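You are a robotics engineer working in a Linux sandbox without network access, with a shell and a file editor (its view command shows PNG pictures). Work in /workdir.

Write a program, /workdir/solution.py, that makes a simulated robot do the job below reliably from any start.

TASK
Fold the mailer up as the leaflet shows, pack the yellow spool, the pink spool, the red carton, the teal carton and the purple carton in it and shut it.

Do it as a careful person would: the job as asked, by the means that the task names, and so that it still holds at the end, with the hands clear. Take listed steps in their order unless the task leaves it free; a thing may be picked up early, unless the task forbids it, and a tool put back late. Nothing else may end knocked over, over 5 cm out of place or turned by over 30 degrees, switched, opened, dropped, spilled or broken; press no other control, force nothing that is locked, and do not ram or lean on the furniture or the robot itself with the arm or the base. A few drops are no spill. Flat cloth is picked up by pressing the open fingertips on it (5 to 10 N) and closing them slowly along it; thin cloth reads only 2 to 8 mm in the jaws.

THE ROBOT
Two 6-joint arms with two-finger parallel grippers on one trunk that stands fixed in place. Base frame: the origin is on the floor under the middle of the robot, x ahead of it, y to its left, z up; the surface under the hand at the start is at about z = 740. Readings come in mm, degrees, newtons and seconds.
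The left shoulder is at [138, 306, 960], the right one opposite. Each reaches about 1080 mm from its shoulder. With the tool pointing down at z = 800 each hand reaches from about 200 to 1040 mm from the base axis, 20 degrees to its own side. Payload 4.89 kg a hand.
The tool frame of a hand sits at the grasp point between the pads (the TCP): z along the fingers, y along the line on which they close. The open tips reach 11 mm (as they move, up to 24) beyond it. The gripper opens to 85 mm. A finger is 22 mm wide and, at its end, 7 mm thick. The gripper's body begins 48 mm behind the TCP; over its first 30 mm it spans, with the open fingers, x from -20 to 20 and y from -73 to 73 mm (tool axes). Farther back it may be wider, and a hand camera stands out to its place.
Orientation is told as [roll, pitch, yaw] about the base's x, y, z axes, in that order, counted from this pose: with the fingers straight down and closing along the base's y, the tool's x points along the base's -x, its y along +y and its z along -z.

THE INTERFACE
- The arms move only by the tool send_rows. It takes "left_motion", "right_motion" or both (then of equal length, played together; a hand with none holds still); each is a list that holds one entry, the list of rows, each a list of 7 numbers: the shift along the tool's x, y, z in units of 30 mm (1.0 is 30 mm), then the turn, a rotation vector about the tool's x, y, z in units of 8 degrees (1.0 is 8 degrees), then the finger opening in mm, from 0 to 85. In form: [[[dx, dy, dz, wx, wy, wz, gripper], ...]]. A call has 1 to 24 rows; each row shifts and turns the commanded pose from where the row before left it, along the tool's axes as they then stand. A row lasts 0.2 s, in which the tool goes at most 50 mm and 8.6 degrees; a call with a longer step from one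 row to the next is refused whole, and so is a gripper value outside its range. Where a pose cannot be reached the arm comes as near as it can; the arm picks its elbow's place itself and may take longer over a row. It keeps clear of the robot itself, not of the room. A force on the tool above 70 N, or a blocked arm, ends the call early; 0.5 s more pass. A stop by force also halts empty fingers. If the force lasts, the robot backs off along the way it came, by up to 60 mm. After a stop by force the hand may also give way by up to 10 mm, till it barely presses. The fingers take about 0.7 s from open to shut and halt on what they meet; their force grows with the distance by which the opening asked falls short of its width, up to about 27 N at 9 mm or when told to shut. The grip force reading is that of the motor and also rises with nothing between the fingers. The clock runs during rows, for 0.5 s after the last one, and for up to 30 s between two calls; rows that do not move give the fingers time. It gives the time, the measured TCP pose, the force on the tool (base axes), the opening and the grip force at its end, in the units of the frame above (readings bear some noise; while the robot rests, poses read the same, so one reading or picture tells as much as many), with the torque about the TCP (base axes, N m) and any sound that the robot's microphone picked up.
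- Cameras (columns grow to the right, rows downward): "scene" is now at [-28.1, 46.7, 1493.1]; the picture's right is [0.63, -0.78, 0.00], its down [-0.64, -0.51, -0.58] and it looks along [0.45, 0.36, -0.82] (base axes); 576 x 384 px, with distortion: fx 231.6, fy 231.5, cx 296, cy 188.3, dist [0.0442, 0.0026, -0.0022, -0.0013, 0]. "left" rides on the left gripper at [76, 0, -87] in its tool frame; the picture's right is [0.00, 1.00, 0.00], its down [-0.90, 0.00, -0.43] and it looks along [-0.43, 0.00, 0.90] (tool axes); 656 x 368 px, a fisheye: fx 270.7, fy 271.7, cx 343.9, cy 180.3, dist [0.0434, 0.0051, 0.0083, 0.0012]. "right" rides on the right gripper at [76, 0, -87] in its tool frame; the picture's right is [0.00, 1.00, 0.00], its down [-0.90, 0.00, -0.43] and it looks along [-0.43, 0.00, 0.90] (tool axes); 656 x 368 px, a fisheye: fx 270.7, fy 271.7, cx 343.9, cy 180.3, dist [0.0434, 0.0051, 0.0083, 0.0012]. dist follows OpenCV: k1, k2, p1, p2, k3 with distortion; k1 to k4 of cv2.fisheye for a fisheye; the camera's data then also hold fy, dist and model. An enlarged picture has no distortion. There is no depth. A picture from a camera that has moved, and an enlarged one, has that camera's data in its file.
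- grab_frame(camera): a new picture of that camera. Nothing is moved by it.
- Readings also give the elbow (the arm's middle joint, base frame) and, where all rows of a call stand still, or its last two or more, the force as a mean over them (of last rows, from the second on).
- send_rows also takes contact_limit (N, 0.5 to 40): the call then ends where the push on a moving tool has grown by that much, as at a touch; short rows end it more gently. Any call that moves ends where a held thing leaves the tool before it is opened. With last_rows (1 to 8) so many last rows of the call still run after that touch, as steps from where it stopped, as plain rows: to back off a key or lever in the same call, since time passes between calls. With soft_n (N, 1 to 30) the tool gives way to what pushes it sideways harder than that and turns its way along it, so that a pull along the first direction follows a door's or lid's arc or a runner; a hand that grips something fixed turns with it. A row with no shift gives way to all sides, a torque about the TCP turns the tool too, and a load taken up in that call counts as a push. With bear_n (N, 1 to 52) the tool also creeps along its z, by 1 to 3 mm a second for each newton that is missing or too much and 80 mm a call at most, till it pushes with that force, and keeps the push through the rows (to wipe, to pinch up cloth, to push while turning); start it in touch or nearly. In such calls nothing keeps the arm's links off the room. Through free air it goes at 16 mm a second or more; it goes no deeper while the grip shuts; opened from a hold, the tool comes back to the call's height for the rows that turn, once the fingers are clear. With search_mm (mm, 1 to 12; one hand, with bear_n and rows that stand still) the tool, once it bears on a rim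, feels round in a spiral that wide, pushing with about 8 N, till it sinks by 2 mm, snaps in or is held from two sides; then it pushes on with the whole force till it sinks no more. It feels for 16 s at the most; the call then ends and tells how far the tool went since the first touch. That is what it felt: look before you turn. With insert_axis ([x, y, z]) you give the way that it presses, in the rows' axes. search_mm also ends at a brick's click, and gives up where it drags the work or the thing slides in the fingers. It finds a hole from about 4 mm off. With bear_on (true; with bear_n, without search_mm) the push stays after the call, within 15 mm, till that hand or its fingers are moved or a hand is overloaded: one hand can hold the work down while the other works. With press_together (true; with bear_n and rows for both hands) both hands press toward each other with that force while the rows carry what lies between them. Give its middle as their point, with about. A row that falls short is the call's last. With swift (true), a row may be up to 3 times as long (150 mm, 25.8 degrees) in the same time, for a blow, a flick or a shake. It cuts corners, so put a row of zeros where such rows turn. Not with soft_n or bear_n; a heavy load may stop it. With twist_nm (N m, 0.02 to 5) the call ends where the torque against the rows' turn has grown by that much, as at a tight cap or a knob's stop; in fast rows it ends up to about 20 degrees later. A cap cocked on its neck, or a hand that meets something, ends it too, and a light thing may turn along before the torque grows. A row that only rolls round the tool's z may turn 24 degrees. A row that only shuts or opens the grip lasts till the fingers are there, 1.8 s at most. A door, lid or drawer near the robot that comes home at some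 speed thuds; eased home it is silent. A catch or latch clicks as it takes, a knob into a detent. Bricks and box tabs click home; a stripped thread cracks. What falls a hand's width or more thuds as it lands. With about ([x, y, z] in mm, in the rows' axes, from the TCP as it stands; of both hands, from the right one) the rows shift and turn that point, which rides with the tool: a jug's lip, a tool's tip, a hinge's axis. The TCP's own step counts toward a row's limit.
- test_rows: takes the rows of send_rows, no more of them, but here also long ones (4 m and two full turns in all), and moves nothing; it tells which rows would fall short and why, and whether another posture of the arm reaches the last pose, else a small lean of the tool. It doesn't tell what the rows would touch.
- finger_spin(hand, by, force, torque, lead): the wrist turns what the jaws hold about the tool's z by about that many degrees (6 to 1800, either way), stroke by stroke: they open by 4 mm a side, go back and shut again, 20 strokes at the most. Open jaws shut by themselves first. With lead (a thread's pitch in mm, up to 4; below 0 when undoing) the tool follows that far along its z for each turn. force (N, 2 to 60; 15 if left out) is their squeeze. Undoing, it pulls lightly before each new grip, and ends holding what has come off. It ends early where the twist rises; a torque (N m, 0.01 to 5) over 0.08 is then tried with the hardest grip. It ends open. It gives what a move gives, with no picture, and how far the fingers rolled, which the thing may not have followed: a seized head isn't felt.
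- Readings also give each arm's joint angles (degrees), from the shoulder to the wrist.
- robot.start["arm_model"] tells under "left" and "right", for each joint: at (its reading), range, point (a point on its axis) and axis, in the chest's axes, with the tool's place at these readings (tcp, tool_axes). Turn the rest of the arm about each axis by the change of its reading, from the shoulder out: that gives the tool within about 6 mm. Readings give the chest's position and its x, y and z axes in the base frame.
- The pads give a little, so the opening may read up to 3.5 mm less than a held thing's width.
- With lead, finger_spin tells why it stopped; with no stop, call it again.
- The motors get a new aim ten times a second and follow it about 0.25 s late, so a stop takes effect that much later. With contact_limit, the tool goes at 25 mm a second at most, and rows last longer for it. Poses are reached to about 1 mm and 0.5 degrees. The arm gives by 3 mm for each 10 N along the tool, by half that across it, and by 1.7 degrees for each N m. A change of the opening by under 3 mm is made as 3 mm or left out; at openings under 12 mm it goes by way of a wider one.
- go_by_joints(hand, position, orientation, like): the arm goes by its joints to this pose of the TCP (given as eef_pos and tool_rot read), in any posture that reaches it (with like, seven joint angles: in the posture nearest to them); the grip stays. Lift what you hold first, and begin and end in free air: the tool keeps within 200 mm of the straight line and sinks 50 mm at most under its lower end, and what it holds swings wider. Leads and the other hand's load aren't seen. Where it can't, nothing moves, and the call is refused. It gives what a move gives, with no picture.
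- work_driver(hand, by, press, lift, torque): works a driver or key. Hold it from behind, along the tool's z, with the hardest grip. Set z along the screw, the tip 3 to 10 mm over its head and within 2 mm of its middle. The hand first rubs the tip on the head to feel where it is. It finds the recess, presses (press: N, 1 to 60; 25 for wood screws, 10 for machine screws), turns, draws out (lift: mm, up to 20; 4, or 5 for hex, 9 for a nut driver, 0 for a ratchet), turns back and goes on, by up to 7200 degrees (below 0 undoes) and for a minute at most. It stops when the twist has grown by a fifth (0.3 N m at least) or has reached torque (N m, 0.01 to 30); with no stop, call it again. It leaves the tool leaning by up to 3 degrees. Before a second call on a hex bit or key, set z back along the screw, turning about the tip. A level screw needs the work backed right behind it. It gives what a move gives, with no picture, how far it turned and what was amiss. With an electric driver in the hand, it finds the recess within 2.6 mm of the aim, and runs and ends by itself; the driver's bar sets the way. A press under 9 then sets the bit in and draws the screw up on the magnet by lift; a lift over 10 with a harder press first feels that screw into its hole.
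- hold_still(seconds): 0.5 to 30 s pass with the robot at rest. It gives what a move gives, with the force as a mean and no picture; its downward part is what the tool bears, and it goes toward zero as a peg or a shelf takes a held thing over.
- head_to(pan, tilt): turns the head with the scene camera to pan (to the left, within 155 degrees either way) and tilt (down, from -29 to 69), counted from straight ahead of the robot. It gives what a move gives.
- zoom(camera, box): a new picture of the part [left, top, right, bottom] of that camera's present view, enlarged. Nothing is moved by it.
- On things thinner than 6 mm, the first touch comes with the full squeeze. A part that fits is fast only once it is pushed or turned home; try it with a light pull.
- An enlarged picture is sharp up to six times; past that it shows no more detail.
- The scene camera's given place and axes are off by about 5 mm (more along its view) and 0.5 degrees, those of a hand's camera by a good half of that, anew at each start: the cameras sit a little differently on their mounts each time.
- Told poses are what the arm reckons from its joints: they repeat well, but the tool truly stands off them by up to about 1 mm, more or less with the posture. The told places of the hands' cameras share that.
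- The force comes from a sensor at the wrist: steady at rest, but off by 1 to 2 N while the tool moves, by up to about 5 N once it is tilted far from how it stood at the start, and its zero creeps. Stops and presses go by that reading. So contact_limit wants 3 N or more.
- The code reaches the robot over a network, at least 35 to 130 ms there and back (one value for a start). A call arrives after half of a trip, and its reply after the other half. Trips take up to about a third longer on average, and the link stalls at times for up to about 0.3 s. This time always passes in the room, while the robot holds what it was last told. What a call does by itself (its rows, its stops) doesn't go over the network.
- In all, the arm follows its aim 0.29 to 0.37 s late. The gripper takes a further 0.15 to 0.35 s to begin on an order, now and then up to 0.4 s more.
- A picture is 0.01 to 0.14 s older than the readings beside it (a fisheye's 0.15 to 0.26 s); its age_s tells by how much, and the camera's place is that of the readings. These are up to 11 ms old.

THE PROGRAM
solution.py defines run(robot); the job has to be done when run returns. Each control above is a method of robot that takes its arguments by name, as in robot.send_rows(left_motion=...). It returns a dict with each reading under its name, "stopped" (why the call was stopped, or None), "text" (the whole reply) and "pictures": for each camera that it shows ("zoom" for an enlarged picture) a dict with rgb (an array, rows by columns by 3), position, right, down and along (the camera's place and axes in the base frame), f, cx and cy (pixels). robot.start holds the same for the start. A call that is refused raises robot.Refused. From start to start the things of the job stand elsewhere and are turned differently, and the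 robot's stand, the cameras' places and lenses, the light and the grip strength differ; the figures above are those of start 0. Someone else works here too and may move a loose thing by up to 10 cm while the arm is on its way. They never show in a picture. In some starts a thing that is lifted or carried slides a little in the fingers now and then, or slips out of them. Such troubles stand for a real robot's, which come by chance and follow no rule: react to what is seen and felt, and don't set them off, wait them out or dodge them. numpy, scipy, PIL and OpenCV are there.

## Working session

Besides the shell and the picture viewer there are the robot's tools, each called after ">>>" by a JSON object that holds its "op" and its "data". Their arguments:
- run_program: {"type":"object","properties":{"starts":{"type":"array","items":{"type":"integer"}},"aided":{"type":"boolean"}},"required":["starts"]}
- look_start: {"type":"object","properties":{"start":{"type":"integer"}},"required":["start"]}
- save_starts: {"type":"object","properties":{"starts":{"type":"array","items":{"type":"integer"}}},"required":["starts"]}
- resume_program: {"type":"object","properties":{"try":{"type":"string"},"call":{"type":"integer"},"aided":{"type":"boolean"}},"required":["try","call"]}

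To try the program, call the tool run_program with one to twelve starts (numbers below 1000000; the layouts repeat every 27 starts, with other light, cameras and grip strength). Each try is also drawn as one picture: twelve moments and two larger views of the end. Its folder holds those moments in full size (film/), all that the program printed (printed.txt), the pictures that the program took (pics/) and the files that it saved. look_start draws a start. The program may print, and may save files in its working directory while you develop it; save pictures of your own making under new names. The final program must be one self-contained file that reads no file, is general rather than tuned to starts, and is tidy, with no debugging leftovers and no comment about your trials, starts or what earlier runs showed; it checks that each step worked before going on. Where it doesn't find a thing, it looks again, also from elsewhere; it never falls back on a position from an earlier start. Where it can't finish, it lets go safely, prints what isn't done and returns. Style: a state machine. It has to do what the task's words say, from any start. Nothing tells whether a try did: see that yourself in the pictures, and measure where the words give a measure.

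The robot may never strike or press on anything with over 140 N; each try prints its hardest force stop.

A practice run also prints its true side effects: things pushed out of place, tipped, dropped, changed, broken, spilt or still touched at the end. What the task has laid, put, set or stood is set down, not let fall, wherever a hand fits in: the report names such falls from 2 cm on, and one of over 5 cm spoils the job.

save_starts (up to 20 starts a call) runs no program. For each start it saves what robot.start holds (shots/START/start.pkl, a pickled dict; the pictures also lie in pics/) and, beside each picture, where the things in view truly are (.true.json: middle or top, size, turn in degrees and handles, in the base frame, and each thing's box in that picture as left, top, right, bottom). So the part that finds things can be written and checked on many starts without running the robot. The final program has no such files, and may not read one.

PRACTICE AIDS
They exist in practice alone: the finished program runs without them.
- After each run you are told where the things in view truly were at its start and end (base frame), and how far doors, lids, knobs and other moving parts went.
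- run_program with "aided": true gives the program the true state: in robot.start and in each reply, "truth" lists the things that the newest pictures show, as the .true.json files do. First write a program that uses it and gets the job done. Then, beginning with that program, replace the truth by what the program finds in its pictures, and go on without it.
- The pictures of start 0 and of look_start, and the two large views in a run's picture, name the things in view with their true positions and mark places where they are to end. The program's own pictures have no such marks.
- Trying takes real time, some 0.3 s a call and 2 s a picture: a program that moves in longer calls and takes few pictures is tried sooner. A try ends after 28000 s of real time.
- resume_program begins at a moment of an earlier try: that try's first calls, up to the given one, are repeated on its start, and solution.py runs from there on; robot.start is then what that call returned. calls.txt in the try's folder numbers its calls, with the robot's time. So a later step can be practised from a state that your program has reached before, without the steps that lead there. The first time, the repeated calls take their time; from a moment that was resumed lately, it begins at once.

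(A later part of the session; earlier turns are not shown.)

>>> {"op": "run_program", "data": {"starts": [432,433,434,439,440,444,446,447,451,454,455,458]}}

```text
start 432: the program ran to its end; ended at 818 s after 463 calls; force stops 0; side effects: none; picture: runs/066_start432/film.png
truly, at the start (base frame, mm): mailer middle [454.0, 372.0, 741.0], turned -82.0 degrees; yellow spool middle [455.0, 604.0, 748.0], turned 29.0 degrees; mailer inside top [456.0, 372.0, 743.0], turned -82.0 degrees; pink spool middle [425.0, 702.0, 748.0], turned 138.0 degrees; red carton middle [294.0, 209.0, 748.0], turned 8.0 degrees; teal carton middle [610.0, 165.0, 748.0], turned 18.0 degrees; purple carton middle [494.0, 88.0, 748.0], turned -29.0 degrees; mailer left side middle [436.0, 496.0, 741.0], turned to 0.0 degrees (shut 90.0, open 0.0); mailer left back ear middle [530.0, 510.0, 741.0], turned to 0.0 degrees (shut 90.0, open 0.0); mailer left front ear middle [340.0, 482.0, 741.0], turned to -0.0 degrees (shut 90.0, open 0.0); mailer left lid wing middle [625.0, 513.0, 741.0], turned to 0.0 degrees (shut 90.0, open 0.0); mailer back wall middle [549.0, 386.0, 741.0], turned to -0.0 degrees (shut 90.0, open 0.0); mailer front wall middle [360.0, 358.0, 741.0], turned to -0.0 degrees (shut 90.0, open 0.0); mailer wall top middle [332.0, 354.0, 741.0], turned to -0.0 degrees (shut 90.0, open 0.0); mailer lid middle [639.0, 399.0, 741.0], turned to -0.0 degrees (shut 90.0, open 0.0); mailer inner wall middle [306.0, 350.0, 741.0], turned to -0.0 degrees (shut 90.0, open 0.0)
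truly, at the end (base frame, mm): mailer middle [493.0, 149.0, 741.0], turned -88.0 degrees; mailer left lid wing middle [492.0, 245.0, 783.0], turned to 94.0 degrees (shut 90.0, open 0.0); mailer left side middle [489.0, 251.0, 766.0], turned to 90.0 degrees (shut 90.0, open 0.0)
truly, parts that move: mailer left side turns from 90 (shut) to 0 (open) degrees: 0 at the start, 0 to 158 on the way, 90 at the end; mailer left back ear turns from 90 (shut) to 0 (open) degrees: 0 at the start, -69.2 to 165.3 on the way, 90.6 at the end; mailer left front ear turns from 90 (shut) to 0 (open) degrees: -0 at the start, -69.2 to 145.5 on the way, 89.6 at the end; mailer left lid wing turns from 90 (shut) to 0 (open) degrees: 0 at the start, 0 to 162.1 on the way, 94 at the end; mailer back wall turns from 90 (shut) to 0 (open) degrees: -0 at the start, -0 to 90.7 on the way, 86.6 at the end; mailer front wall turns from 90 (shut) to 0 (open) degrees: -0 at the start, -0.1 to 90.6 on the way, 89.4 at the end; mailer wall top turns from 90 (shut) to 0 (open) degrees: -0 at the start, -0 to 97.1 on the way, 88.3 at the end; mailer lid turns from 90 (shut) to 0 (open) degrees: -0 at the start, -0 to 83.7 on the way, 83.7 at the end
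Trouble trying to shut the lid: stopped in row 2 (left hand): the held thing left the tool; the commanded pose is now the measured one.

start 433: the program ran to its end; ended at 755 s after 453 calls; force stops 0; side effects: none; picture: runs/066_start433/film.png
truly, at the start (base frame, mm): mailer middle [646.0, -77.0, 741.0], turned -149.0 degrees; yellow spool middle [834.0, 93.0, 748.0], turned -141.0 degrees; mailer inside top [647.0, -78.0, 743.0], turned -149.0 degrees; pink spool middle [747.0, 143.0, 748.0], turned -74.0 degrees; red carton middle [392.0, -172.0, 748.0], turned -146.0 degrees; teal carton middle [480.0, -215.0, 748.0], turned 124.0 degrees; purple carton middle [436.0, -350.0, 748.0], turned -161.0 degrees; mailer left front ear middle [704.0, 71.0, 741.0], turned to -0.0 degrees (shut 90.0, open 0.0); mailer inner wall middle [569.0, 52.0, 741.0], turned to -0.0 degrees (shut 90.0, open 0.0); mailer wall top middle [583.0, 29.0, 741.0], turned to -0.0 degrees (shut 90.0, open 0.0); mailer right back ear middle [588.0, -223.0, 741.0], turned to 0.0 degrees (shut 90.0, open 0.0); mailer right lid wing middle [645.0, -298.0, 741.0], turned to 0.0 degrees (shut 90.0, open 0.0); mailer front wall middle [597.0, 5.0, 741.0], turned to -0.0 degrees (shut 90.0, open 0.0); mailer right side middle [539.0, -142.0, 741.0], turned to 0.0 degrees (shut 90.0, open 0.0); mailer left side middle [754.0, -12.0, 741.0], turned to 0.0 degrees (shut 90.0, open 0.0); mailer lid middle [742.0, -237.0, 741.0], turned to -0.0 degrees (shut 90.0, open 0.0)
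truly, at the end (base frame, mm): mailer middle [602.0, -123.0, 741.0], turned -100.0 degrees
truly, parts that move: mailer left front ear turns from 90 (shut) to 0 (open) degrees: -0 at the start, -59 to 145.1 on the way, 89.6 at the end; mailer inner wall turns from 90 (shut) to 0 (open) degrees: -0 at the start, -0 to 109.3 on the way, 93.4 at the end; mailer wall top turns from 90 (shut) to 0 (open) degrees: -0 at the start, -0 to 97.1 on the way, 85.7 at the end; mailer right back ear turns from 90 (shut) to 0 (open) degrees: 0 at the start, -57 to 164.7 on the way, 89.4 at the end; mailer right lid wing turns from 90 (shut) to 0 (open) degrees: 0 at the start, 0 to 158.9 on the way, 92.1 at the end; mailer front wall turns from 90 (shut) to 0 (open) degrees: -0 at the start, -0.1 to 90.7 on the way, 89.4 at the end; mailer right side turns from 90 (shut) to 0 (open) degrees: 0 at the start, 0 to 154.3 on the way, 89.9 at the end; mailer left side turns from 90 (shut) to 0 (open) degrees: 0 at the start, 0 to 154.9 on the way, 89.9 at the end

start 434: the program ran to its end; ended at 820 s after 485 calls; force stops 0; side effects: none; picture: runs/066_start434/film.png
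truly, at the start (base frame, mm): mailer middle [673.0, 45.0, 741.0], turned -137.0 degrees; yellow spool middle [812.0, 258.0, 748.0], turned -116.0 degrees; mailer inside top [674.0, 44.0, 743.0], turned -137.0 degrees; pink spool middle [952.0, 188.0, 748.0], turned -91.0 degrees; red carton middle [299.0, -112.0, 748.0], turned -108.0 degrees; teal carton middle [452.0, -68.0, 748.0], turned 93.0 degrees; purple carton middle [641.0, -209.0, 748.0], turned 85.0 degrees; mailer right lid wing middle [717.0, -172.0, 741.0], turned to 0.0 degrees (shut 90.0, open 0.0); mailer right back ear middle [646.0, -110.0, 741.0], turned to 0.0 degrees (shut 90.0, open 0.0); mailer right side middle [581.0, -40.0, 741.0], turned to 0.0 degrees (shut 90.0, open 0.0); mailer inner wall middle [571.0, 155.0, 741.0], turned to -0.0 degrees (shut 90.0, open 0.0); mailer lid middle [800.0, -92.0, 741.0], turned to -0.0 degrees (shut 90.0, open 0.0); mailer wall top middle [590.0, 136.0, 741.0], turned to -0.0 degrees (shut 90.0, open 0.0); mailer back wall middle [738.0, -25.0, 741.0], turned to -0.0 degrees (shut 90.0, open 0.0); mailer lid flap middle [858.0, -155.0, 741.0], turned to 0.0 degrees (shut 90.0, open 0.0); mailer front wall middle [608.0, 115.0, 741.0], turned to -0.0 degrees (shut 90.0, open 0.0)
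truly, at the end (base frame, mm): 
truly, parts that move: mailer right lid wing turns from 90 (shut) to 0 (open) degrees: 0 at the start, 0 to 158.9 on the way, 91.3 at the end; mailer right back ear turns from 90 (shut) to 0 (open) degrees: 0 at the start, -68.1 to 164.6 on the way, 89.4 at the end; mailer right side turns from 90 (shut) to 0 (open) degrees: 0 at the start, 0 to 157.6 on the way, 90 at the end; mailer inner wall turns from 90 (shut) to 0 (open) degrees: -0 at the start, -0 to 108.9 on the way, 91.5 at the end; mailer lid turns from 90 (shut) to 0 (open) degrees: -0 at the start, -0 to 91.1 on the way, 91.1 at the end; mailer wall top turns from 90 (shut) to 0 (open) degrees: -0 at the start, -0 to 97.3 on the way, 87.7 at the end; mailer back wall turns from 90 (shut) to 0 (open) degrees: -0 at the start, -0 to 90.7 on the way, 87.2 at the end; mailer lid flap turns from 90 (shut) to 0 (open) degrees: 0 at the start, 0 to 100 on the way, 88.2 at the end
Trouble trying to make room to work: something is in the way of the teal carton.

start 439: the program ran to its end; ended at 700 s after 413 calls; force stops 0; side effects: none; picture: runs/066_start439/film.png
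truly, at the start (base frame, mm): mailer middle [592.0, 5.0, 741.0], turned -106.0 degrees; yellow spool middle [690.0, 252.0, 748.0], turned 87.0 degrees; mailer inside top [593.0, 4.0, 743.0], turned -106.0 degrees; pink spool middle [618.0, 339.0, 748.0], turned -31.0 degrees; red carton middle [456.0, -227.0, 748.0], turned -123.0 degrees; teal carton middle [597.0, -313.0, 748.0], turned 172.0 degrees; purple carton middle [727.0, -289.0, 748.0], turned 61.0 degrees; mailer right back ear middle [648.0, -142.0, 741.0], turned to 0.0 degrees (shut 90.0, open 0.0); mailer right side middle [557.0, -116.0, 741.0], turned to 0.0 degrees (shut 90.0, open 0.0); mailer right lid wing middle [742.0, -159.0, 741.0], turned to 0.0 degrees (shut 90.0, open 0.0); mailer right front ear middle [463.0, -89.0, 741.0], turned to -0.0 degrees (shut 90.0, open 0.0); mailer left front ear middle [533.0, 152.0, 741.0], turned to -0.0 degrees (shut 90.0, open 0.0); mailer left side middle [627.0, 125.0, 741.0], turned to 0.0 degrees (shut 90.0, open 0.0); mailer back wall middle [684.0, -22.0, 741.0], turned to -0.0 degrees (shut 90.0, open 0.0); mailer front wall middle [500.0, 31.0, 741.0], turned to -0.0 degrees (shut 90.0, open 0.0); mailer wall top middle [473.0, 39.0, 741.0], turned to -0.0 degrees (shut 90.0, open 0.0)
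truly, at the end (base frame, mm): mailer middle [553.0, 8.0, 741.0], turned -148.0 degrees; bell sinker middle [505.0, 510.0, 753.0], turned -90.0 degrees; bell sinker middle [505.0, 580.0, 753.0], turned -90.0 degrees; red bead pot middle [615.0, 510.0, 753.0], turned -90.0 degrees; bell sinker middle [505.0, 650.0, 753.0], turned -90.0 degrees
truly, parts that move: mailer right back ear turns from 90 (shut) to 0 (open) degrees: 0 at the start, -70.2 to 166.8 on the way, 89.9 at the end; mailer right side turns from 90 (shut) to 0 (open) degrees: 0 at the start, 0 to 158.3 on the way, 89.3 at the end; mailer right lid wing turns from 90 (shut) to 0 (open) degrees: 0 at the start, 0 to 156.5 on the way, 90.6 at the end; mailer right front ear turns from 90 (shut) to 0 (open) degrees: -0 at the start, -70.2 to 145.6 on the way, 89.6 at the end; mailer left front ear turns from 90 (shut) to 0 (open) degrees: -0 at the start, -54.9 to 144 on the way, 89.6 at the end; mailer left side turns from 90 (shut) to 0 (open) degrees: 0 at the start, 0 to 153.8 on the way, 89.3 at the end; mailer back wall turns from 90 (shut) to 0 (open) degrees: -0 at the start, -0.1 to 90.7 on the way, 87.3 at the end; mailer front wall turns from 90 (shut) to 0 (open) degrees: -0 at the start, -0.1 to 90.6 on the way, 89.4 at the end

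start 440: the program ran to its end; ended at 813 s after 472 calls; force stops 0; side effects: none; picture: runs/066_start440/film.png
truly, at the start (base frame, mm): mailer middle [399.0, 426.0, 741.0], turned -93.0 degrees; yellow spool middle [316.0, 686.0, 748.0], turned -153.0 degrees; mailer inside top [401.0, 426.0, 743.0], turned -93.0 degrees; pink spool middle [415.0, 646.0, 748.0], turned -96.0 degrees; red carton middle [429.0, 120.0, 748.0], turned 171.0 degrees; teal carton middle [552.0, 79.0, 748.0], turned -72.0 degrees; purple carton middle [658.0, 245.0, 748.0], turned 34.0 degrees; bell sinker middle [405.0, 960.0, 753.0], turned -90.0 degrees; bell sinker middle [405.0, 1030.0, 753.0], turned -90.0 degrees; red bead pot middle [515.0, 960.0, 753.0], turned -90.0 degrees; blue swivel pot middle [515.0, 1030.0, 753.0], turned -90.0 degrees; bell sinker middle [405.0, 1100.0, 753.0], turned -90.0 degrees; mailer right back ear middle [487.0, 296.0, 741.0], turned to 0.0 degrees (shut 90.0, open 0.0); mailer right side middle [392.0, 301.0, 741.0], turned to 0.0 degrees (shut 90.0, open 0.0); yellow shot pot middle [515.0, 1100.0, 753.0], turned -90.0 degrees; mailer right lid wing middle [582.0, 301.0, 741.0], turned to 0.0 degrees (shut 90.0, open 0.0)
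truly, at the end (base frame, mm): mailer middle [487.0, 153.0, 741.0], turned -90.0 degrees
truly, parts that move: mailer right back ear turns from 90 (shut) to 0 (open) degrees: 0 at the start, -66.6 to 165.7 on the way, 89.4 at the end; mailer right side turns from 90 (shut) to 0 (open) degrees: 0 at the start, 0 to 157.2 on the way, 90 at the end; mailer right lid wing turns from 90 (shut) to 0 (open) degrees: 0 at the start, 0 to 161 on the way, 92.9 at the end; mailer left front ear turns from 90 (shut) to 0 (open) degrees: -0 at the start, -69.9 to 146.2 on the way, 89.6 at the end; mailer left side turns from 90 (shut) to 0 (open) degrees: 0 at the start, 0 to 158.2 on the way, 90 at the end; mailer left back ear turns from 90 (shut) to 0 (open) degrees: 0 at the start, -69.8 to 166.2 on the way, 89.4 at the end; mailer front wall turns from 90 (shut) to 0 (open) degrees: -0 at the start, -0.1 to 90.6 on the way, 89.4 at the end; mailer wall top turns from 90 (shut) to 0 (open) degrees: -0 at the start, -0 to 97.3 on the way, 89.5 at the end

start 444: the program ran to its end; ended at 811 s after 472 calls; force stops 0; side effects: none; picture: runs/066_start444/film.png
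truly, at the start (base frame, mm): mailer middle [587.0, 353.0, 741.0], turned -54.0 degrees; yellow spool middle [507.0, 595.0, 748.0], turned -47.0 degrees; mailer inside top [588.0, 354.0, 743.0], turned -54.0 degrees; pink spool middle [371.0, 529.0, 748.0], turned -120.0 degrees; red carton middle [579.0, 55.0, 748.0], turned -107.0 degrees; teal carton middle [431.0, 72.0, 748.0], turned 156.0 degrees; purple carton middle [758.0, 126.0, 748.0], turned -62.0 degrees; mailer left front ear middle [434.0, 397.0, 741.0], turned to -0.0 degrees (shut 90.0, open 0.0); mailer left side middle [513.0, 455.0, 741.0], turned to 0.0 degrees (shut 90.0, open 0.0); mailer right front ear middle [582.0, 194.0, 741.0], turned to -0.0 degrees (shut 90.0, open 0.0); mailer inner wall middle [466.0, 265.0, 741.0], turned to -0.0 degrees (shut 90.0, open 0.0); mailer left back ear middle [590.0, 510.0, 741.0], turned to 0.0 degrees (shut 90.0, open 0.0); mailer wall top middle [487.0, 281.0, 741.0], turned to -0.0 degrees (shut 90.0, open 0.0); mailer front wall middle [509.0, 297.0, 741.0], turned to -0.0 degrees (shut 90.0, open 0.0); mailer right side middle [661.0, 251.0, 741.0], turned to 0.0 degrees (shut 90.0, open 0.0); mailer back wall middle [664.0, 409.0, 741.0], turned to -0.0 degrees (shut 90.0, open 0.0)
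truly, at the end (base frame, mm): mailer middle [566.0, 113.0, 741.0], turned -62.0 degrees
truly, parts that move: mailer left front ear turns from 90 (shut) to 0 (open) degrees: -0 at the start, -65.8 to 145.6 on the way, 89.6 at the end; mailer left side turns from 90 (shut) to 0 (open) degrees: 0 at the start, 0 to 156.9 on the way, 89.9 at the end; mailer right front ear turns from 90 (shut) to 0 (open) degrees: -0 at the start, -64.2 to 145.5 on the way, 89.6 at the end; mailer inner wall turns from 90 (shut) to 0 (open) degrees: -0 at the start, -0 to 108.7 on the way, 90.3 at the end; mailer left back ear turns from 90 (shut) to 0 (open) degrees: 0 at the start, -65.8 to 166.1 on the way, 89.4 at the end; mailer wall top turns from 90 (shut) to 0 (open) degrees: -0 at the start, -0 to 96.4 on the way, 88.8 at the end; mailer front wall turns from 90 (shut) to 0 (open) degrees: -0 at the start, -0.1 to 90.6 on the way, 89.4 at the end; mailer right side turns from 90 (shut) to 0 (open) degrees: 0 at the start, 0 to 156.5 on the way, 89.9 at the end

start 446: the program ran to its end; ended at 715 s after 414 calls; force stops 0; side effects: none; picture: runs/066_start446/film.png
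truly, at the start (base frame, mm): mailer middle [426.0, 31.0, 741.0], turned -87.0 degrees; yellow spool middle [546.0, 274.0, 748.0], turned 2.0 degrees; mailer inside top [428.0, 31.0, 743.0], turned -87.0 degrees; pink spool middle [309.0, 229.0, 748.0], turned -6.0 degrees; red carton middle [454.0, -235.0, 748.0], turned -16.0 degrees; teal carton middle [366.0, -307.0, 748.0], turned 8.0 degrees; purple carton middle [548.0, -317.0, 748.0], turned 27.0 degrees; mailer left back ear middle [515.0, 161.0, 741.0], turned to 0.0 degrees (shut 90.0, open 0.0); mailer left lid wing middle [609.0, 155.0, 741.0], turned to 0.0 degrees (shut 90.0, open 0.0); mailer back wall middle [522.0, 35.0, 741.0], turned to -0.0 degrees (shut 90.0, open 0.0); mailer lid middle [612.0, 40.0, 741.0], turned to -0.0 degrees (shut 90.0, open 0.0); mailer left side middle [420.0, 156.0, 741.0], turned to 0.0 degrees (shut 90.0, open 0.0); mailer lid flap middle [698.0, 44.0, 741.0], turned to 0.0 degrees (shut 90.0, open 0.0); mailer right lid wing middle [621.0, -75.0, 741.0], turned to 0.0 degrees (shut 90.0, open 0.0); mailer right back ear middle [527.0, -90.0, 741.0], turned to 0.0 degrees (shut 90.0, open 0.0); mailer left front ear middle [322.0, 151.0, 741.0], turned to -0.0 degrees (shut 90.0, open 0.0)
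truly, at the end (base frame, mm): mailer middle [469.0, -58.0, 741.0], turned -79.0 degrees; bell sinker middle [405.0, 510.0, 753.0], turned -90.0 degrees; bell sinker middle [405.0, 580.0, 753.0], turned -90.0 degrees; red bead pot middle [515.0, 510.0, 753.0], turned -90.0 degrees; blue swivel pot middle [515.0, 580.0, 753.0], turned -90.0 degrees; bell sinker middle [405.0, 650.0, 753.0], turned -90.0 degrees; yellow shot pot middle [515.0, 650.0, 753.0], turned -90.0 degrees
truly, parts that move: mailer left back ear turns from 90 (shut) to 0 (open) degrees: 0 at the start, -66.6 to 165.7 on the way, 89.4 at the end; mailer left lid wing turns from 90 (shut) to 0 (open) degrees: 0 at the start, 0 to 164.6 on the way, 95.6 at the end; mailer back wall turns from 90 (shut) to 0 (open) degrees: -0 at the start, -0.1 to 90.7 on the way, 87.4 at the end; mailer lid turns from 90 (shut) to 0 (open) degrees: -0 at the start, -0 to 92.5 on the way, 92.5 at the end; mailer left side turns from 90 (shut) to 0 (open) degrees: 0 at the start, 0 to 157.2 on the way, 90 at the end; mailer lid flap turns from 90 (shut) to 0 (open) degrees: 0 at the start, 0 to 99.3 on the way, 87.1 at the end; mailer right lid wing turns from 90 (shut) to 0 (open) degrees: 0 at the start, 0 to 155.3 on the way, 89.9 at the end; mailer right back ear turns from 90 (shut) to 0 (open) degrees: 0 at the start, -64.9 to 164.1 on the way, 89.5 at the end

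start 447: the program ran to its end; ended at 868 s after 497 calls; force stops 0; side effects: none; picture: runs/066_start447/film.png
truly, at the start (base frame, mm): mailer middle [675.0, 67.0, 741.0], turned 17.0 degrees; yellow spool middle [833.0, 251.0, 748.0], turned 171.0 degrees; mailer inside top [674.0, 68.0, 743.0], turned 17.0 degrees; pink spool middle [895.0, 195.0, 748.0], turned 71.0 degrees; red carton middle [456.0, -34.0, 748.0], turned -164.0 degrees; teal carton middle [620.0, -204.0, 748.0], turned 4.0 degrees; purple carton middle [407.0, -76.0, 748.0], turned -47.0 degrees; mailer lid flap middle [596.0, 327.0, 741.0], turned to 0.0 degrees (shut 90.0, open 0.0); mailer lid middle [621.0, 245.0, 741.0], turned to -0.0 degrees (shut 90.0, open 0.0); mailer left lid wing middle [510.0, 215.0, 741.0], turned to 0.0 degrees (shut 90.0, open 0.0); mailer right lid wing middle [731.0, 281.0, 741.0], turned to 0.0 degrees (shut 90.0, open 0.0); mailer back wall middle [647.0, 158.0, 741.0], turned to -0.0 degrees (shut 90.0, open 0.0); mailer left back ear middle [527.0, 122.0, 741.0], turned to 0.0 degrees (shut 90.0, open 0.0); mailer left front ear middle [582.0, -63.0, 741.0], turned to -0.0 degrees (shut 90.0, open 0.0); mailer inner wall middle [718.0, -77.0, 741.0], turned to -0.0 degrees (shut 90.0, open 0.0); mailer wall top middle [710.0, -51.0, 741.0], turned to -0.0 degrees (shut 90.0, open 0.0)
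truly, at the end (base frame, mm): mailer middle [582.0, 12.0, 741.0], turned -46.0 degrees
truly, parts that move: mailer lid flap turns from 90 (shut) to 0 (open) degrees: 0 at the start, 0 to 97.7 on the way, 87.7 at the end; mailer lid turns from 90 (shut) to 0 (open) degrees: -0 at the start, -0 to 91.7 on the way, 91.7 at the end; mailer left lid wing turns from 90 (shut) to 0 (open) degrees: 0 at the start, 0 to 158.7 on the way, 91.9 at the end; mailer right lid wing turns from 90 (shut) to 0 (open) degrees: 0 at the start, 0 to 157.3 on the way, 90.6 at the end; mailer back wall turns from 90 (shut) to 0 (open) degrees: -0 at the start, -0 to 90.7 on the way, 87.3 at the end; mailer left back ear turns from 90 (shut) to 0 (open) degrees: 0 at the start, -60.1 to 165.3 on the way, 89.4 at the end; mailer left front ear turns from 90 (shut) to 0 (open) degrees: -0 at the start, -60.2 to 146 on the way, 89.6 at the end; mailer inner wall turns from 90 (shut) to 0 (open) degrees: -0 at the start, -0 to 121 on the way, 88.5 at the end
Trouble trying to pack the things: stopped in row 10 (right hand): the held thing left the tool; the commanded pose is now the measured one.

start 451: the program ran to its end; ended at 836 s after 522 calls; force stops 0; side effects: none; picture: runs/066_start451/film.png
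truly, at the start (base frame, mm): mailer middle [623.0, 449.0, 741.0], turned 107.0 degrees; yellow spool middle [326.0, 707.0, 748.0], turned -3.0 degrees; mailer inside top [622.0, 449.0, 743.0], turned 107.0 degrees; pink spool middle [403.0, 662.0, 748.0], turned -170.0 degrees; red carton middle [638.0, 97.0, 748.0], turned 147.0 degrees; teal carton middle [328.0, 235.0, 748.0], turned 91.0 degrees; purple carton middle [608.0, 208.0, 748.0], turned 128.0 degrees; bell sinker middle [405.0, 960.0, 753.0], turned -90.0 degrees; bell sinker middle [405.0, 1030.0, 753.0], turned -90.0 degrees; bell sinker middle [405.0, 1100.0, 753.0], turned -90.0 degrees; mailer left lid wing middle [475.0, 285.0, 741.0], turned to 0.0 degrees (shut 90.0, open 0.0); red bead pot middle [515.0, 960.0, 753.0], turned -90.0 degrees; mailer left back ear middle [568.0, 302.0, 741.0], turned to 0.0 degrees (shut 90.0, open 0.0); blue swivel pot middle [515.0, 1030.0, 753.0], turned -90.0 degrees; mailer left side middle [660.0, 329.0, 741.0], turned to 0.0 degrees (shut 90.0, open 0.0); yellow shot pot middle [515.0, 1100.0, 753.0], turned -90.0 degrees
truly, at the end (base frame, mm): mailer middle [490.0, 147.0, 741.0], turned -89.0 degrees; mailer left side middle [488.0, 249.0, 766.0], turned to 90.0 degrees (shut 90.0, open 0.0); mailer left lid wing middle [492.0, 244.0, 772.0], turned to 92.2 degrees (shut 90.0, open 0.0)
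truly, parts that move: mailer left lid wing turns from 90 (shut) to 0 (open) degrees: 0 at the start, -0.1 to 159.6 on the way, 92.2 at the end; mailer left back ear turns from 90 (shut) to 0 (open) degrees: 0 at the start, -64.5 to 165.4 on the way, 89.4 at the end; mailer left side turns from 90 (shut) to 0 (open) degrees: 0 at the start, 0 to 156.5 on the way, 90 at the end; mailer lid flap turns from 90 (shut) to 0 (open) degrees: 0 at the start, 0 to 101.7 on the way, 87.6 at the end; mailer lid turns from 90 (shut) to 0 (open) degrees: 0 at the start, -0.1 to 91.9 on the way, 91.9 at the end; mailer right lid wing turns from 90 (shut) to 0 (open) degrees: 0 at the start, 0 to 161.3 on the way, 93.2 at the end; mailer back wall turns from 90 (shut) to 0 (open) degrees: -0 at the start, -0.1 to 90.7 on the way, 87.3 at the end; mailer right back ear turns from 90 (shut) to 0 (open) degrees: 0 at the start, -67.9 to 166 on the way, 89.4 at the end

start 454: the program ran to its end; ended at 872 s after 526 calls; force stops 0; side effects: none; picture: runs/066_start454/film.png
truly, at the start (base frame, mm): mailer middle [635.0, 385.0, 741.0], turned 61.0 degrees; yellow spool middle [376.0, 691.0, 748.0], turned 107.0 degrees; mailer inside top [633.0, 386.0, 743.0], turned 61.0 degrees; pink spool middle [589.0, 645.0, 748.0], turned -84.0 degrees; red carton middle [372.0, 273.0, 748.0], turned 180.0 degrees; teal carton middle [576.0, 102.0, 748.0], turned 97.0 degrees; purple carton middle [397.0, 158.0, 748.0], turned 63.0 degrees; mailer lid middle [472.0, 477.0, 741.0], turned to 0.0 degrees (shut 90.0, open 0.0); mailer lid flap middle [397.0, 519.0, 741.0], turned to 0.0 degrees (shut 90.0, open 0.0); mailer right lid wing middle [526.0, 578.0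, 741.0], turned to 0.0 degrees (shut 90.0, open 0.0); mailer back wall middle [551.0, 432.0, 741.0], turned to -0.0 degrees (shut 90.0, open 0.0); mailer right back ear middle [613.0, 541.0, 741.0], turned to 0.0 degrees (shut 90.0, open 0.0); mailer left lid wing middle [413.0, 378.0, 741.0], turned to 0.0 degrees (shut 90.0, open 0.0); mailer left back ear middle [490.0, 323.0, 741.0], turned to 0.0 degrees (shut 90.0, open 0.0); mailer right side middle [696.0, 495.0, 741.0], turned to 0.0 degrees (shut 90.0, open 0.0); mailer left side middle [573.0, 276.0, 741.0], turned to 0.0 degrees (shut 90.0, open 0.0)
truly, at the end (base frame, mm): mailer middle [495.0, 165.0, 741.0], turned -86.0 degrees
truly, parts that move: mailer lid turns from 90 (shut) to 0 (open) degrees: 0 at the start, 0 to 92 on the way, 92 at the end; mailer lid flap turns from 90 (shut) to 0 (open) degrees: 0 at the start, 0 to 96.4 on the way, 87.5 at the end; mailer right lid wing turns from 90 (shut) to 0 (open) degrees: 0 at the start, -0.1 to 160.5 on the way, 92.4 at the end; mailer back wall turns from 90 (shut) to 0 (open) degrees: -0 at the start, -0.1 to 90.7 on the way, 87.3 at the end; mailer right back ear turns from 90 (shut) to 0 (open) degrees: 0 at the start, -64.4 to 164.3 on the way, 89.4 at the end; mailer left lid wing turns from 90 (shut) to 0 (open) degrees: 0 at the start, 0 to 159.6 on the way, 92.6 at the end; mailer left back ear turns from 90 (shut) to 0 (open) degrees: 0 at the start, -65.4 to 166.1 on the way, 89.4 at the end; mailer right side turns from 90 (shut) to 0 (open) degrees: 0 at the start, 0 to 156.5 on the way, 89.3 at the end

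start 455: the program ran to its end; ended at 1133 s after 674 calls; force stops 0; side effects: none; picture: runs/066_start455/film.png
truly, at the start (base frame, mm): mailer middle [776.0, 58.0, 741.0], turned -159.0 degrees; yellow spool middle [983.0, 252.0, 748.0], turned -49.0 degrees; mailer inside top [776.0, 57.0, 743.0], turned -159.0 degrees; pink spool middle [834.0, 255.0, 748.0], turned 116.0 degrees; red carton middle [553.0, -198.0, 748.0], turned -24.0 degrees; teal carton middle [533.0, -53.0, 748.0], turned 162.0 degrees; purple carton middle [627.0, -153.0, 748.0], turned -162.0 degrees; mailer right back ear middle [692.0, -75.0, 741.0], turned to 0.0 degrees (shut 90.0, open 0.0); mailer right lid wing middle [735.0, -159.0, 741.0], turned to 0.0 degrees (shut 90.0, open 0.0); mailer right side middle [658.0, 14.0, 741.0], turned to 0.0 degrees (shut 90.0, open 0.0); mailer right front ear middle [624.0, 105.0, 741.0], turned to -0.0 degrees (shut 90.0, open 0.0); mailer inner wall middle [723.0, 199.0, 741.0], turned to -0.0 degrees (shut 90.0, open 0.0); mailer wall top middle [732.0, 174.0, 741.0], turned to -0.0 degrees (shut 90.0, open 0.0); mailer front wall middle [742.0, 148.0, 741.0], turned to -0.0 degrees (shut 90.0, open 0.0); mailer back wall middle [810.0, -31.0, 741.0], turned to -0.0 degrees (shut 90.0, open 0.0); mailer lid middle [842.0, -116.0, 741.0], turned to -0.0 degrees (shut 90.0, open 0.0)
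truly, at the end (base frame, mm): mailer middle [647.0, -130.0, 741.0], turned -48.0 degrees; yellow spool middle [608.0, -85.0, 751.0], turned -96.0 degrees; mailer inside top [648.0, -129.0, 743.0], turned -48.0 degrees; pink spool middle [687.0, -172.0, 751.0], turned 70.0 degrees; red carton middle [650.0, -127.0, 751.0], turned -48.0 degrees; teal carton middle [620.0, -155.0, 751.0], turned 133.0 degrees; purple carton middle [680.0, -99.0, 751.0], turned 132.0 degrees
truly, parts that move: mailer right back ear turns from 90 (shut) to 0 (open) degrees: 0 at the start, -66.5 to 165.6 on the way, 94.7 at the end; mailer right lid wing turns from 90 (shut) to 0 (open) degrees: 0 at the start, 0 to 160.6 on the way, 93.3 at the end; mailer right side turns from 90 (shut) to 0 (open) degrees: 0 at the start, 0 to 157.3 on the way, 90.2 at the end; mailer right front ear turns from 90 (shut) to 0 (open) degrees: -0 at the start, -66.6 to 146.2 on the way, 89.6 at the end; mailer inner wall turns from 90 (shut) to 0 (open) degrees: -0 at the start, -0 to 109.1 on the way, 86.8 at the end; mailer wall top turns from 90 (shut) to 0 (open) degrees: -0 at the start, -0 to 98 on the way, 92.3 at the end; mailer front wall turns from 90 (shut) to 0 (open) degrees: -0 at the start, -0 to 90.6 on the way, 89.4 at the end; mailer back wall turns from 90 (shut) to 0 (open) degrees: -0 at the start, -0 to 90.7 on the way, 64.7 at the end
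Trouble trying to pack the things: stopped in row 9 (right hand): the held thing left the tool; the commanded pose is now the measured one.
Trouble trying to pack the things: the teal carton is not in its place.
Trouble trying to shut the lid: a pose was out of reach.
Trouble trying to shut the lid: a pose was out of reach.
Trouble trying to shut the lid: a pose was out of reach.
Trouble trying to shut the lid: a pose was out of reach.
Trouble trying to shut the lid: the mailer is not to be seen.
Trouble trying to make room to work: the mailer is not to be seen.
Trouble trying to make room to work: the mailer is not to be seen.
Trouble trying to make room to work: the mailer is not to be seen.
Trouble trying to make room to work: the mailer is not to be seen.
Trouble trying to make room to work: the mailer is not to be seen.
Trouble trying to make room to work: the mailer is not to be seen.
Not done: shut the lid.

start 458: the program ran to its end; ended at 825 s after 476 calls; force stops 0; side effects: none; picture: runs/066_start458/film.png
truly, at the start (base frame, mm): mailer middle [693.0, -156.0, 741.0], turned 151.0 degrees; yellow spool middle [890.0, 164.0, 748.0], turned -114.0 degrees; mailer inside top [692.0, -158.0, 743.0], turned 151.0 degrees; pink spool middle [766.0, 142.0, 748.0], turned 90.0 degrees; red carton middle [536.0, 93.0, 748.0], turned -142.0 degrees; teal carton middle [441.0, -175.0, 748.0], turned -171.0 degrees; purple carton middle [462.0, -53.0, 748.0], turned 131.0 degrees; mailer lid middle [603.0, -319.0, 741.0], turned to 0.0 degrees (shut 90.0, open 0.0); mailer left lid wing middle [702.0, -378.0, 741.0], turned to 0.0 degrees (shut 90.0, open 0.0); mailer lid flap middle [561.0, -395.0, 741.0], turned to 0.0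 degrees (shut 90.0, open 0.0); mailer back wall middle [647.0, -240.0, 741.0], turned to -0.0 degrees (shut 90.0, open 0.0); mailer right front ear middle [630.0, -10.0, 741.0], turned to -0.0 degrees (shut 90.0, open 0.0); mailer left back ear middle [757.0, -300.0, 741.0], turned to 0.0 degrees (shut 90.0, open 0.0); mailer inner wall middle [766.0, -25.0, 741.0], turned to -0.0 degrees (shut 90.0, open 0.0); mailer right lid wing middle [501.0, -266.0, 741.0], turned to 0.0 degrees (shut 90.0, open 0.0); mailer wall top middle [753.0, -48.0, 741.0], turned to -0.0 degrees (shut 90.0, open 0.0)
truly, at the end (base frame, mm): mailer middle [562.0, -129.0, 741.0], turned -106.0 degrees
truly, parts that move: mailer lid turns from 90 (shut) to 0 (open) degrees: 0 at the start, 0 to 92.5 on the way, 92.5 at the end; mailer left lid wing turns from 90 (shut) to 0 (open) degrees: 0 at the start, 0 to 161.4 on the way, 93.3 at the end; mailer lid flap turns from 90 (shut) to 0 (open) degrees: 0 at the start, 0 to 98.1 on the way, 87.1 at the end; mailer back wall turns from 90 (shut) to 0 (open) degrees: -0 at the start, -0 to 90.7 on the way, 87.4 at the end; mailer right front ear turns from 90 (shut) to 0 (open) degrees: -0 at the start, -68 to 143.6 on the way, 89.6 at the end; mailer left back ear turns from 90 (shut) to 0 (open) degrees: 0 at the start, -58.5 to 165.1 on the way, 89.4 at the end; mailer inner wall turns from 90 (shut) to 0 (open) degrees: -0 at the start, -0 to 123.2 on the way, 91.3 at the end; mailer right lid wing turns from 90 (shut) to 0 (open) degrees: 0 at the start, 0 to 157.3 on the way, 91.2 at the end
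```

```bash
cd /workdir && cp -r src /tmp/src_066 && dev/ends 066; cat runs/066_start432/printed.txt | tail -20; dev/lg 066 432 | tail -50
```

```text
Trouble trying to shut the lid: stopped in row 2 (left hand): the held thing left the tool; the commanded pose is now the measured one.
 415 731.5 pick:1809 l[-557.3 -47.7 78.8] F[0.6 -0.3 0.3] w71.8 | 
 fit pink spool left [426. 704. 0.] 0.88 
 417 733.6 pick:1812 l[-556.9 -46.5 22.9] F[-0.2 0.4 0.1] w71.8 | 
 fit pink spool left [425. 704. 0.] 0.87 
 419 734.7 take:1821 l[-557.4 -47.8 22.9] F[-0.1 0.6 -0.5] w71.8 | 
 420 736.5 take:1824 l[-557.2 -47.8 -1.3] F[0.1 -0.1 0.5] w71.8 | 
 421 739.0 take:1826 l[-557.2 -47.7 -1.3] F[0. 0.2 0.7] w49.5 | 
 422 740.0 take:1833 l[-556.9 -47.9 11.1] F[0. 0.4 -0.2] w49.5 | 
 items pink[425. 704. 0.]
 423 745.6 carry:1856 l[59. 0.3 58.4] F[-0.2 0.4 -0.1] w49.5 | 
 424 746.6 carry:1856 l[58.9 0.4 58.5] F[-0.5 0.4 -0.2] w49.5 | 
 427 748.3 set_down:1863 l[58.7 1.3 58.4] F[0.2 -0.1 0.3] w49.5 | 
 428 751.5 set_down:1864 l[58.7 0.8 1.8] F[0.2 0.2 0.4] w49.5 | 
 429 753.6 set_down:1870 l[58.8 0.9 1.9] F[0.1 -0.1 0.] w57.7 | 
 430 755.6 set_down:1872 l[58.5 0.7 86.] F[0.3 -0.4 0.] w57.7 | 
 fit pink spool left [498. 91.7 0.] 0.82 
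## check_contents call 431 t 755.6 cpu 102
 432 759.6 look_over:1733 l[1.2 3.8 178.5] F[1.6 -0.2 0.6] w0.0 | 
 fit purple carton left [474.8 215.6 28.] 0.0 
 fit purple carton scene [541.8 149.6 92.] 0.74 
 fit red carton left [499.8 150. 92.] 0.72 
 fit teal carton left [460.3 148.4 92.] 0.75 
 fit yellow spool left [493.5 208.8 0.] 0.75 
 fit pink spool left [498.1 91.9 0.] 0.7 
 items yellow[493.5 209.8 -0.1] pink[498.1 92.9 0.1] red[500.8 150. -84.] teal[461.3 148.4 -88.] purple[541.8 151.6 -88.1]
## shut_lid call 435 t 759.6 cpu 104
 436 767.8 approach:1637 l[19.8 265.5 170.7] F[-1.7 -0. -0.6] w0.0 r[95. -70.2 90.] F[0.6 1.3 -1.2] w0.0 | 
 437 769.0 approach:1637 l[19.7 265.7 170.6] F[-1.6 0.3 -0.7] w0.0 r[95.1 -70.3 90.1] F[0.6 1.4 -1.1] w0.0 | 
 441 770.9 hold_corner:1254 r[94.6 -69.3 62.2] F[-0. -0.1 -0.1] w0.0 | 
 442 772.7 hold_corner:1255 r[93.8 -68.5 52.6] F[0.4 -2. 10.] w0.0 | 
 443 774.0 swing_lid:1441 l[19.9 259.6 56.2] F[0.1 -0.1 -0.1] w0.0 | 
 444 779.6 swing_lid:1442 l[20. 42.1 88.5] F[-1. 0.6 3.6] w0.0 | 
 445 781.0 swing_lid:1442 l[19.6 33.7 76.6] F[-1.6 1.3 2.6] w0.0 | 
 446 782.8 swing_lid:1445 l[19.6 110.2 115.7] F[0.3 -0.4 0.] w0.0 | 
 447 786.8 tuck_flap:1460 l[19.6 67.5 79.5] F[2.5 0.3 2.1] w62.4 | 
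 448 788.7 tuck_flap:1461 l[19.9 45.8 55.8] F[2.2 1.8 1.9] w62.4 | 
 449 790.1 tuck_flap:1463 r[104.7 -73.4 59.7] F[0.1 0.1 -0.5] w0.0 | 
 450 791.5 tuck_flap:1464 r[110.8 -125.3 79.7] F[0.1 -0. -0.3] w0.0 | 
 451 792.5 tuck_flap:1465 l[19.6 44.4 52.9] F[2.1 0.8 2.2] w62.4 | 
 452 794.7 tuck_flap:1466 r[20.7 -82.4 105.5] F[-0.1 -0.6 1.] w0.0 | 
 453 798.2 tuck_flap:1467 r[21.4 -62.8 69.3] F[-0. -5.5 2.5] w0.0 | 
 454 800.7 tuck_flap:1470 l[20.2 46.3 49.9] F[1.8 5.5 -0.8] w60.5 r[20.9 -61.7 59.9] F[-0. -6.4 1.9] w0.0 | 
 455 803.0 tuck_flap:1470 l[20. 45.3 48.9] F[2.3 5.2 1.4] w62.4 r[21.7 -62.3 54.4] F[-1.2 -5.9 0.5] w0.0 | 
 456 804.8 tuck_flap:1470 l[20.2 43.1 46.4] F[1.2 1.3 4.] w61.2 r[21.4 -72.8 55.3] F[0.1 -0.3 0.5] w0.0 | 
 457 806.4 tuck_flap:1471 r[31. -129.4 89.3] F[0.1 -0.5 0.3] w0.0 | stopped in row 2 (left hand): the held thing left the tool; the comman 
!! FAILED shut_lid stopped in row 2 (left hand): the held thing left the tool
 458 809.6 let_go:1621 l[20.2 43. 99.9] F[1.1 -0.1 -0.2] w83.1 | 
 459 811.8 let_go:1621 r[31. -129.4 99.5] F[0.2 -0.7 0.5] w0.0 | 
## arrange call 459 t 811.8 cpu 105
 463 817.6 park:1610 l[-398.1 -155.3 289.3] F[0.2 -0. 0.3] w0.0 r[440.4 -195.4 289.2] F[-0.3 -1.2 1.2] w0.0 | 
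```

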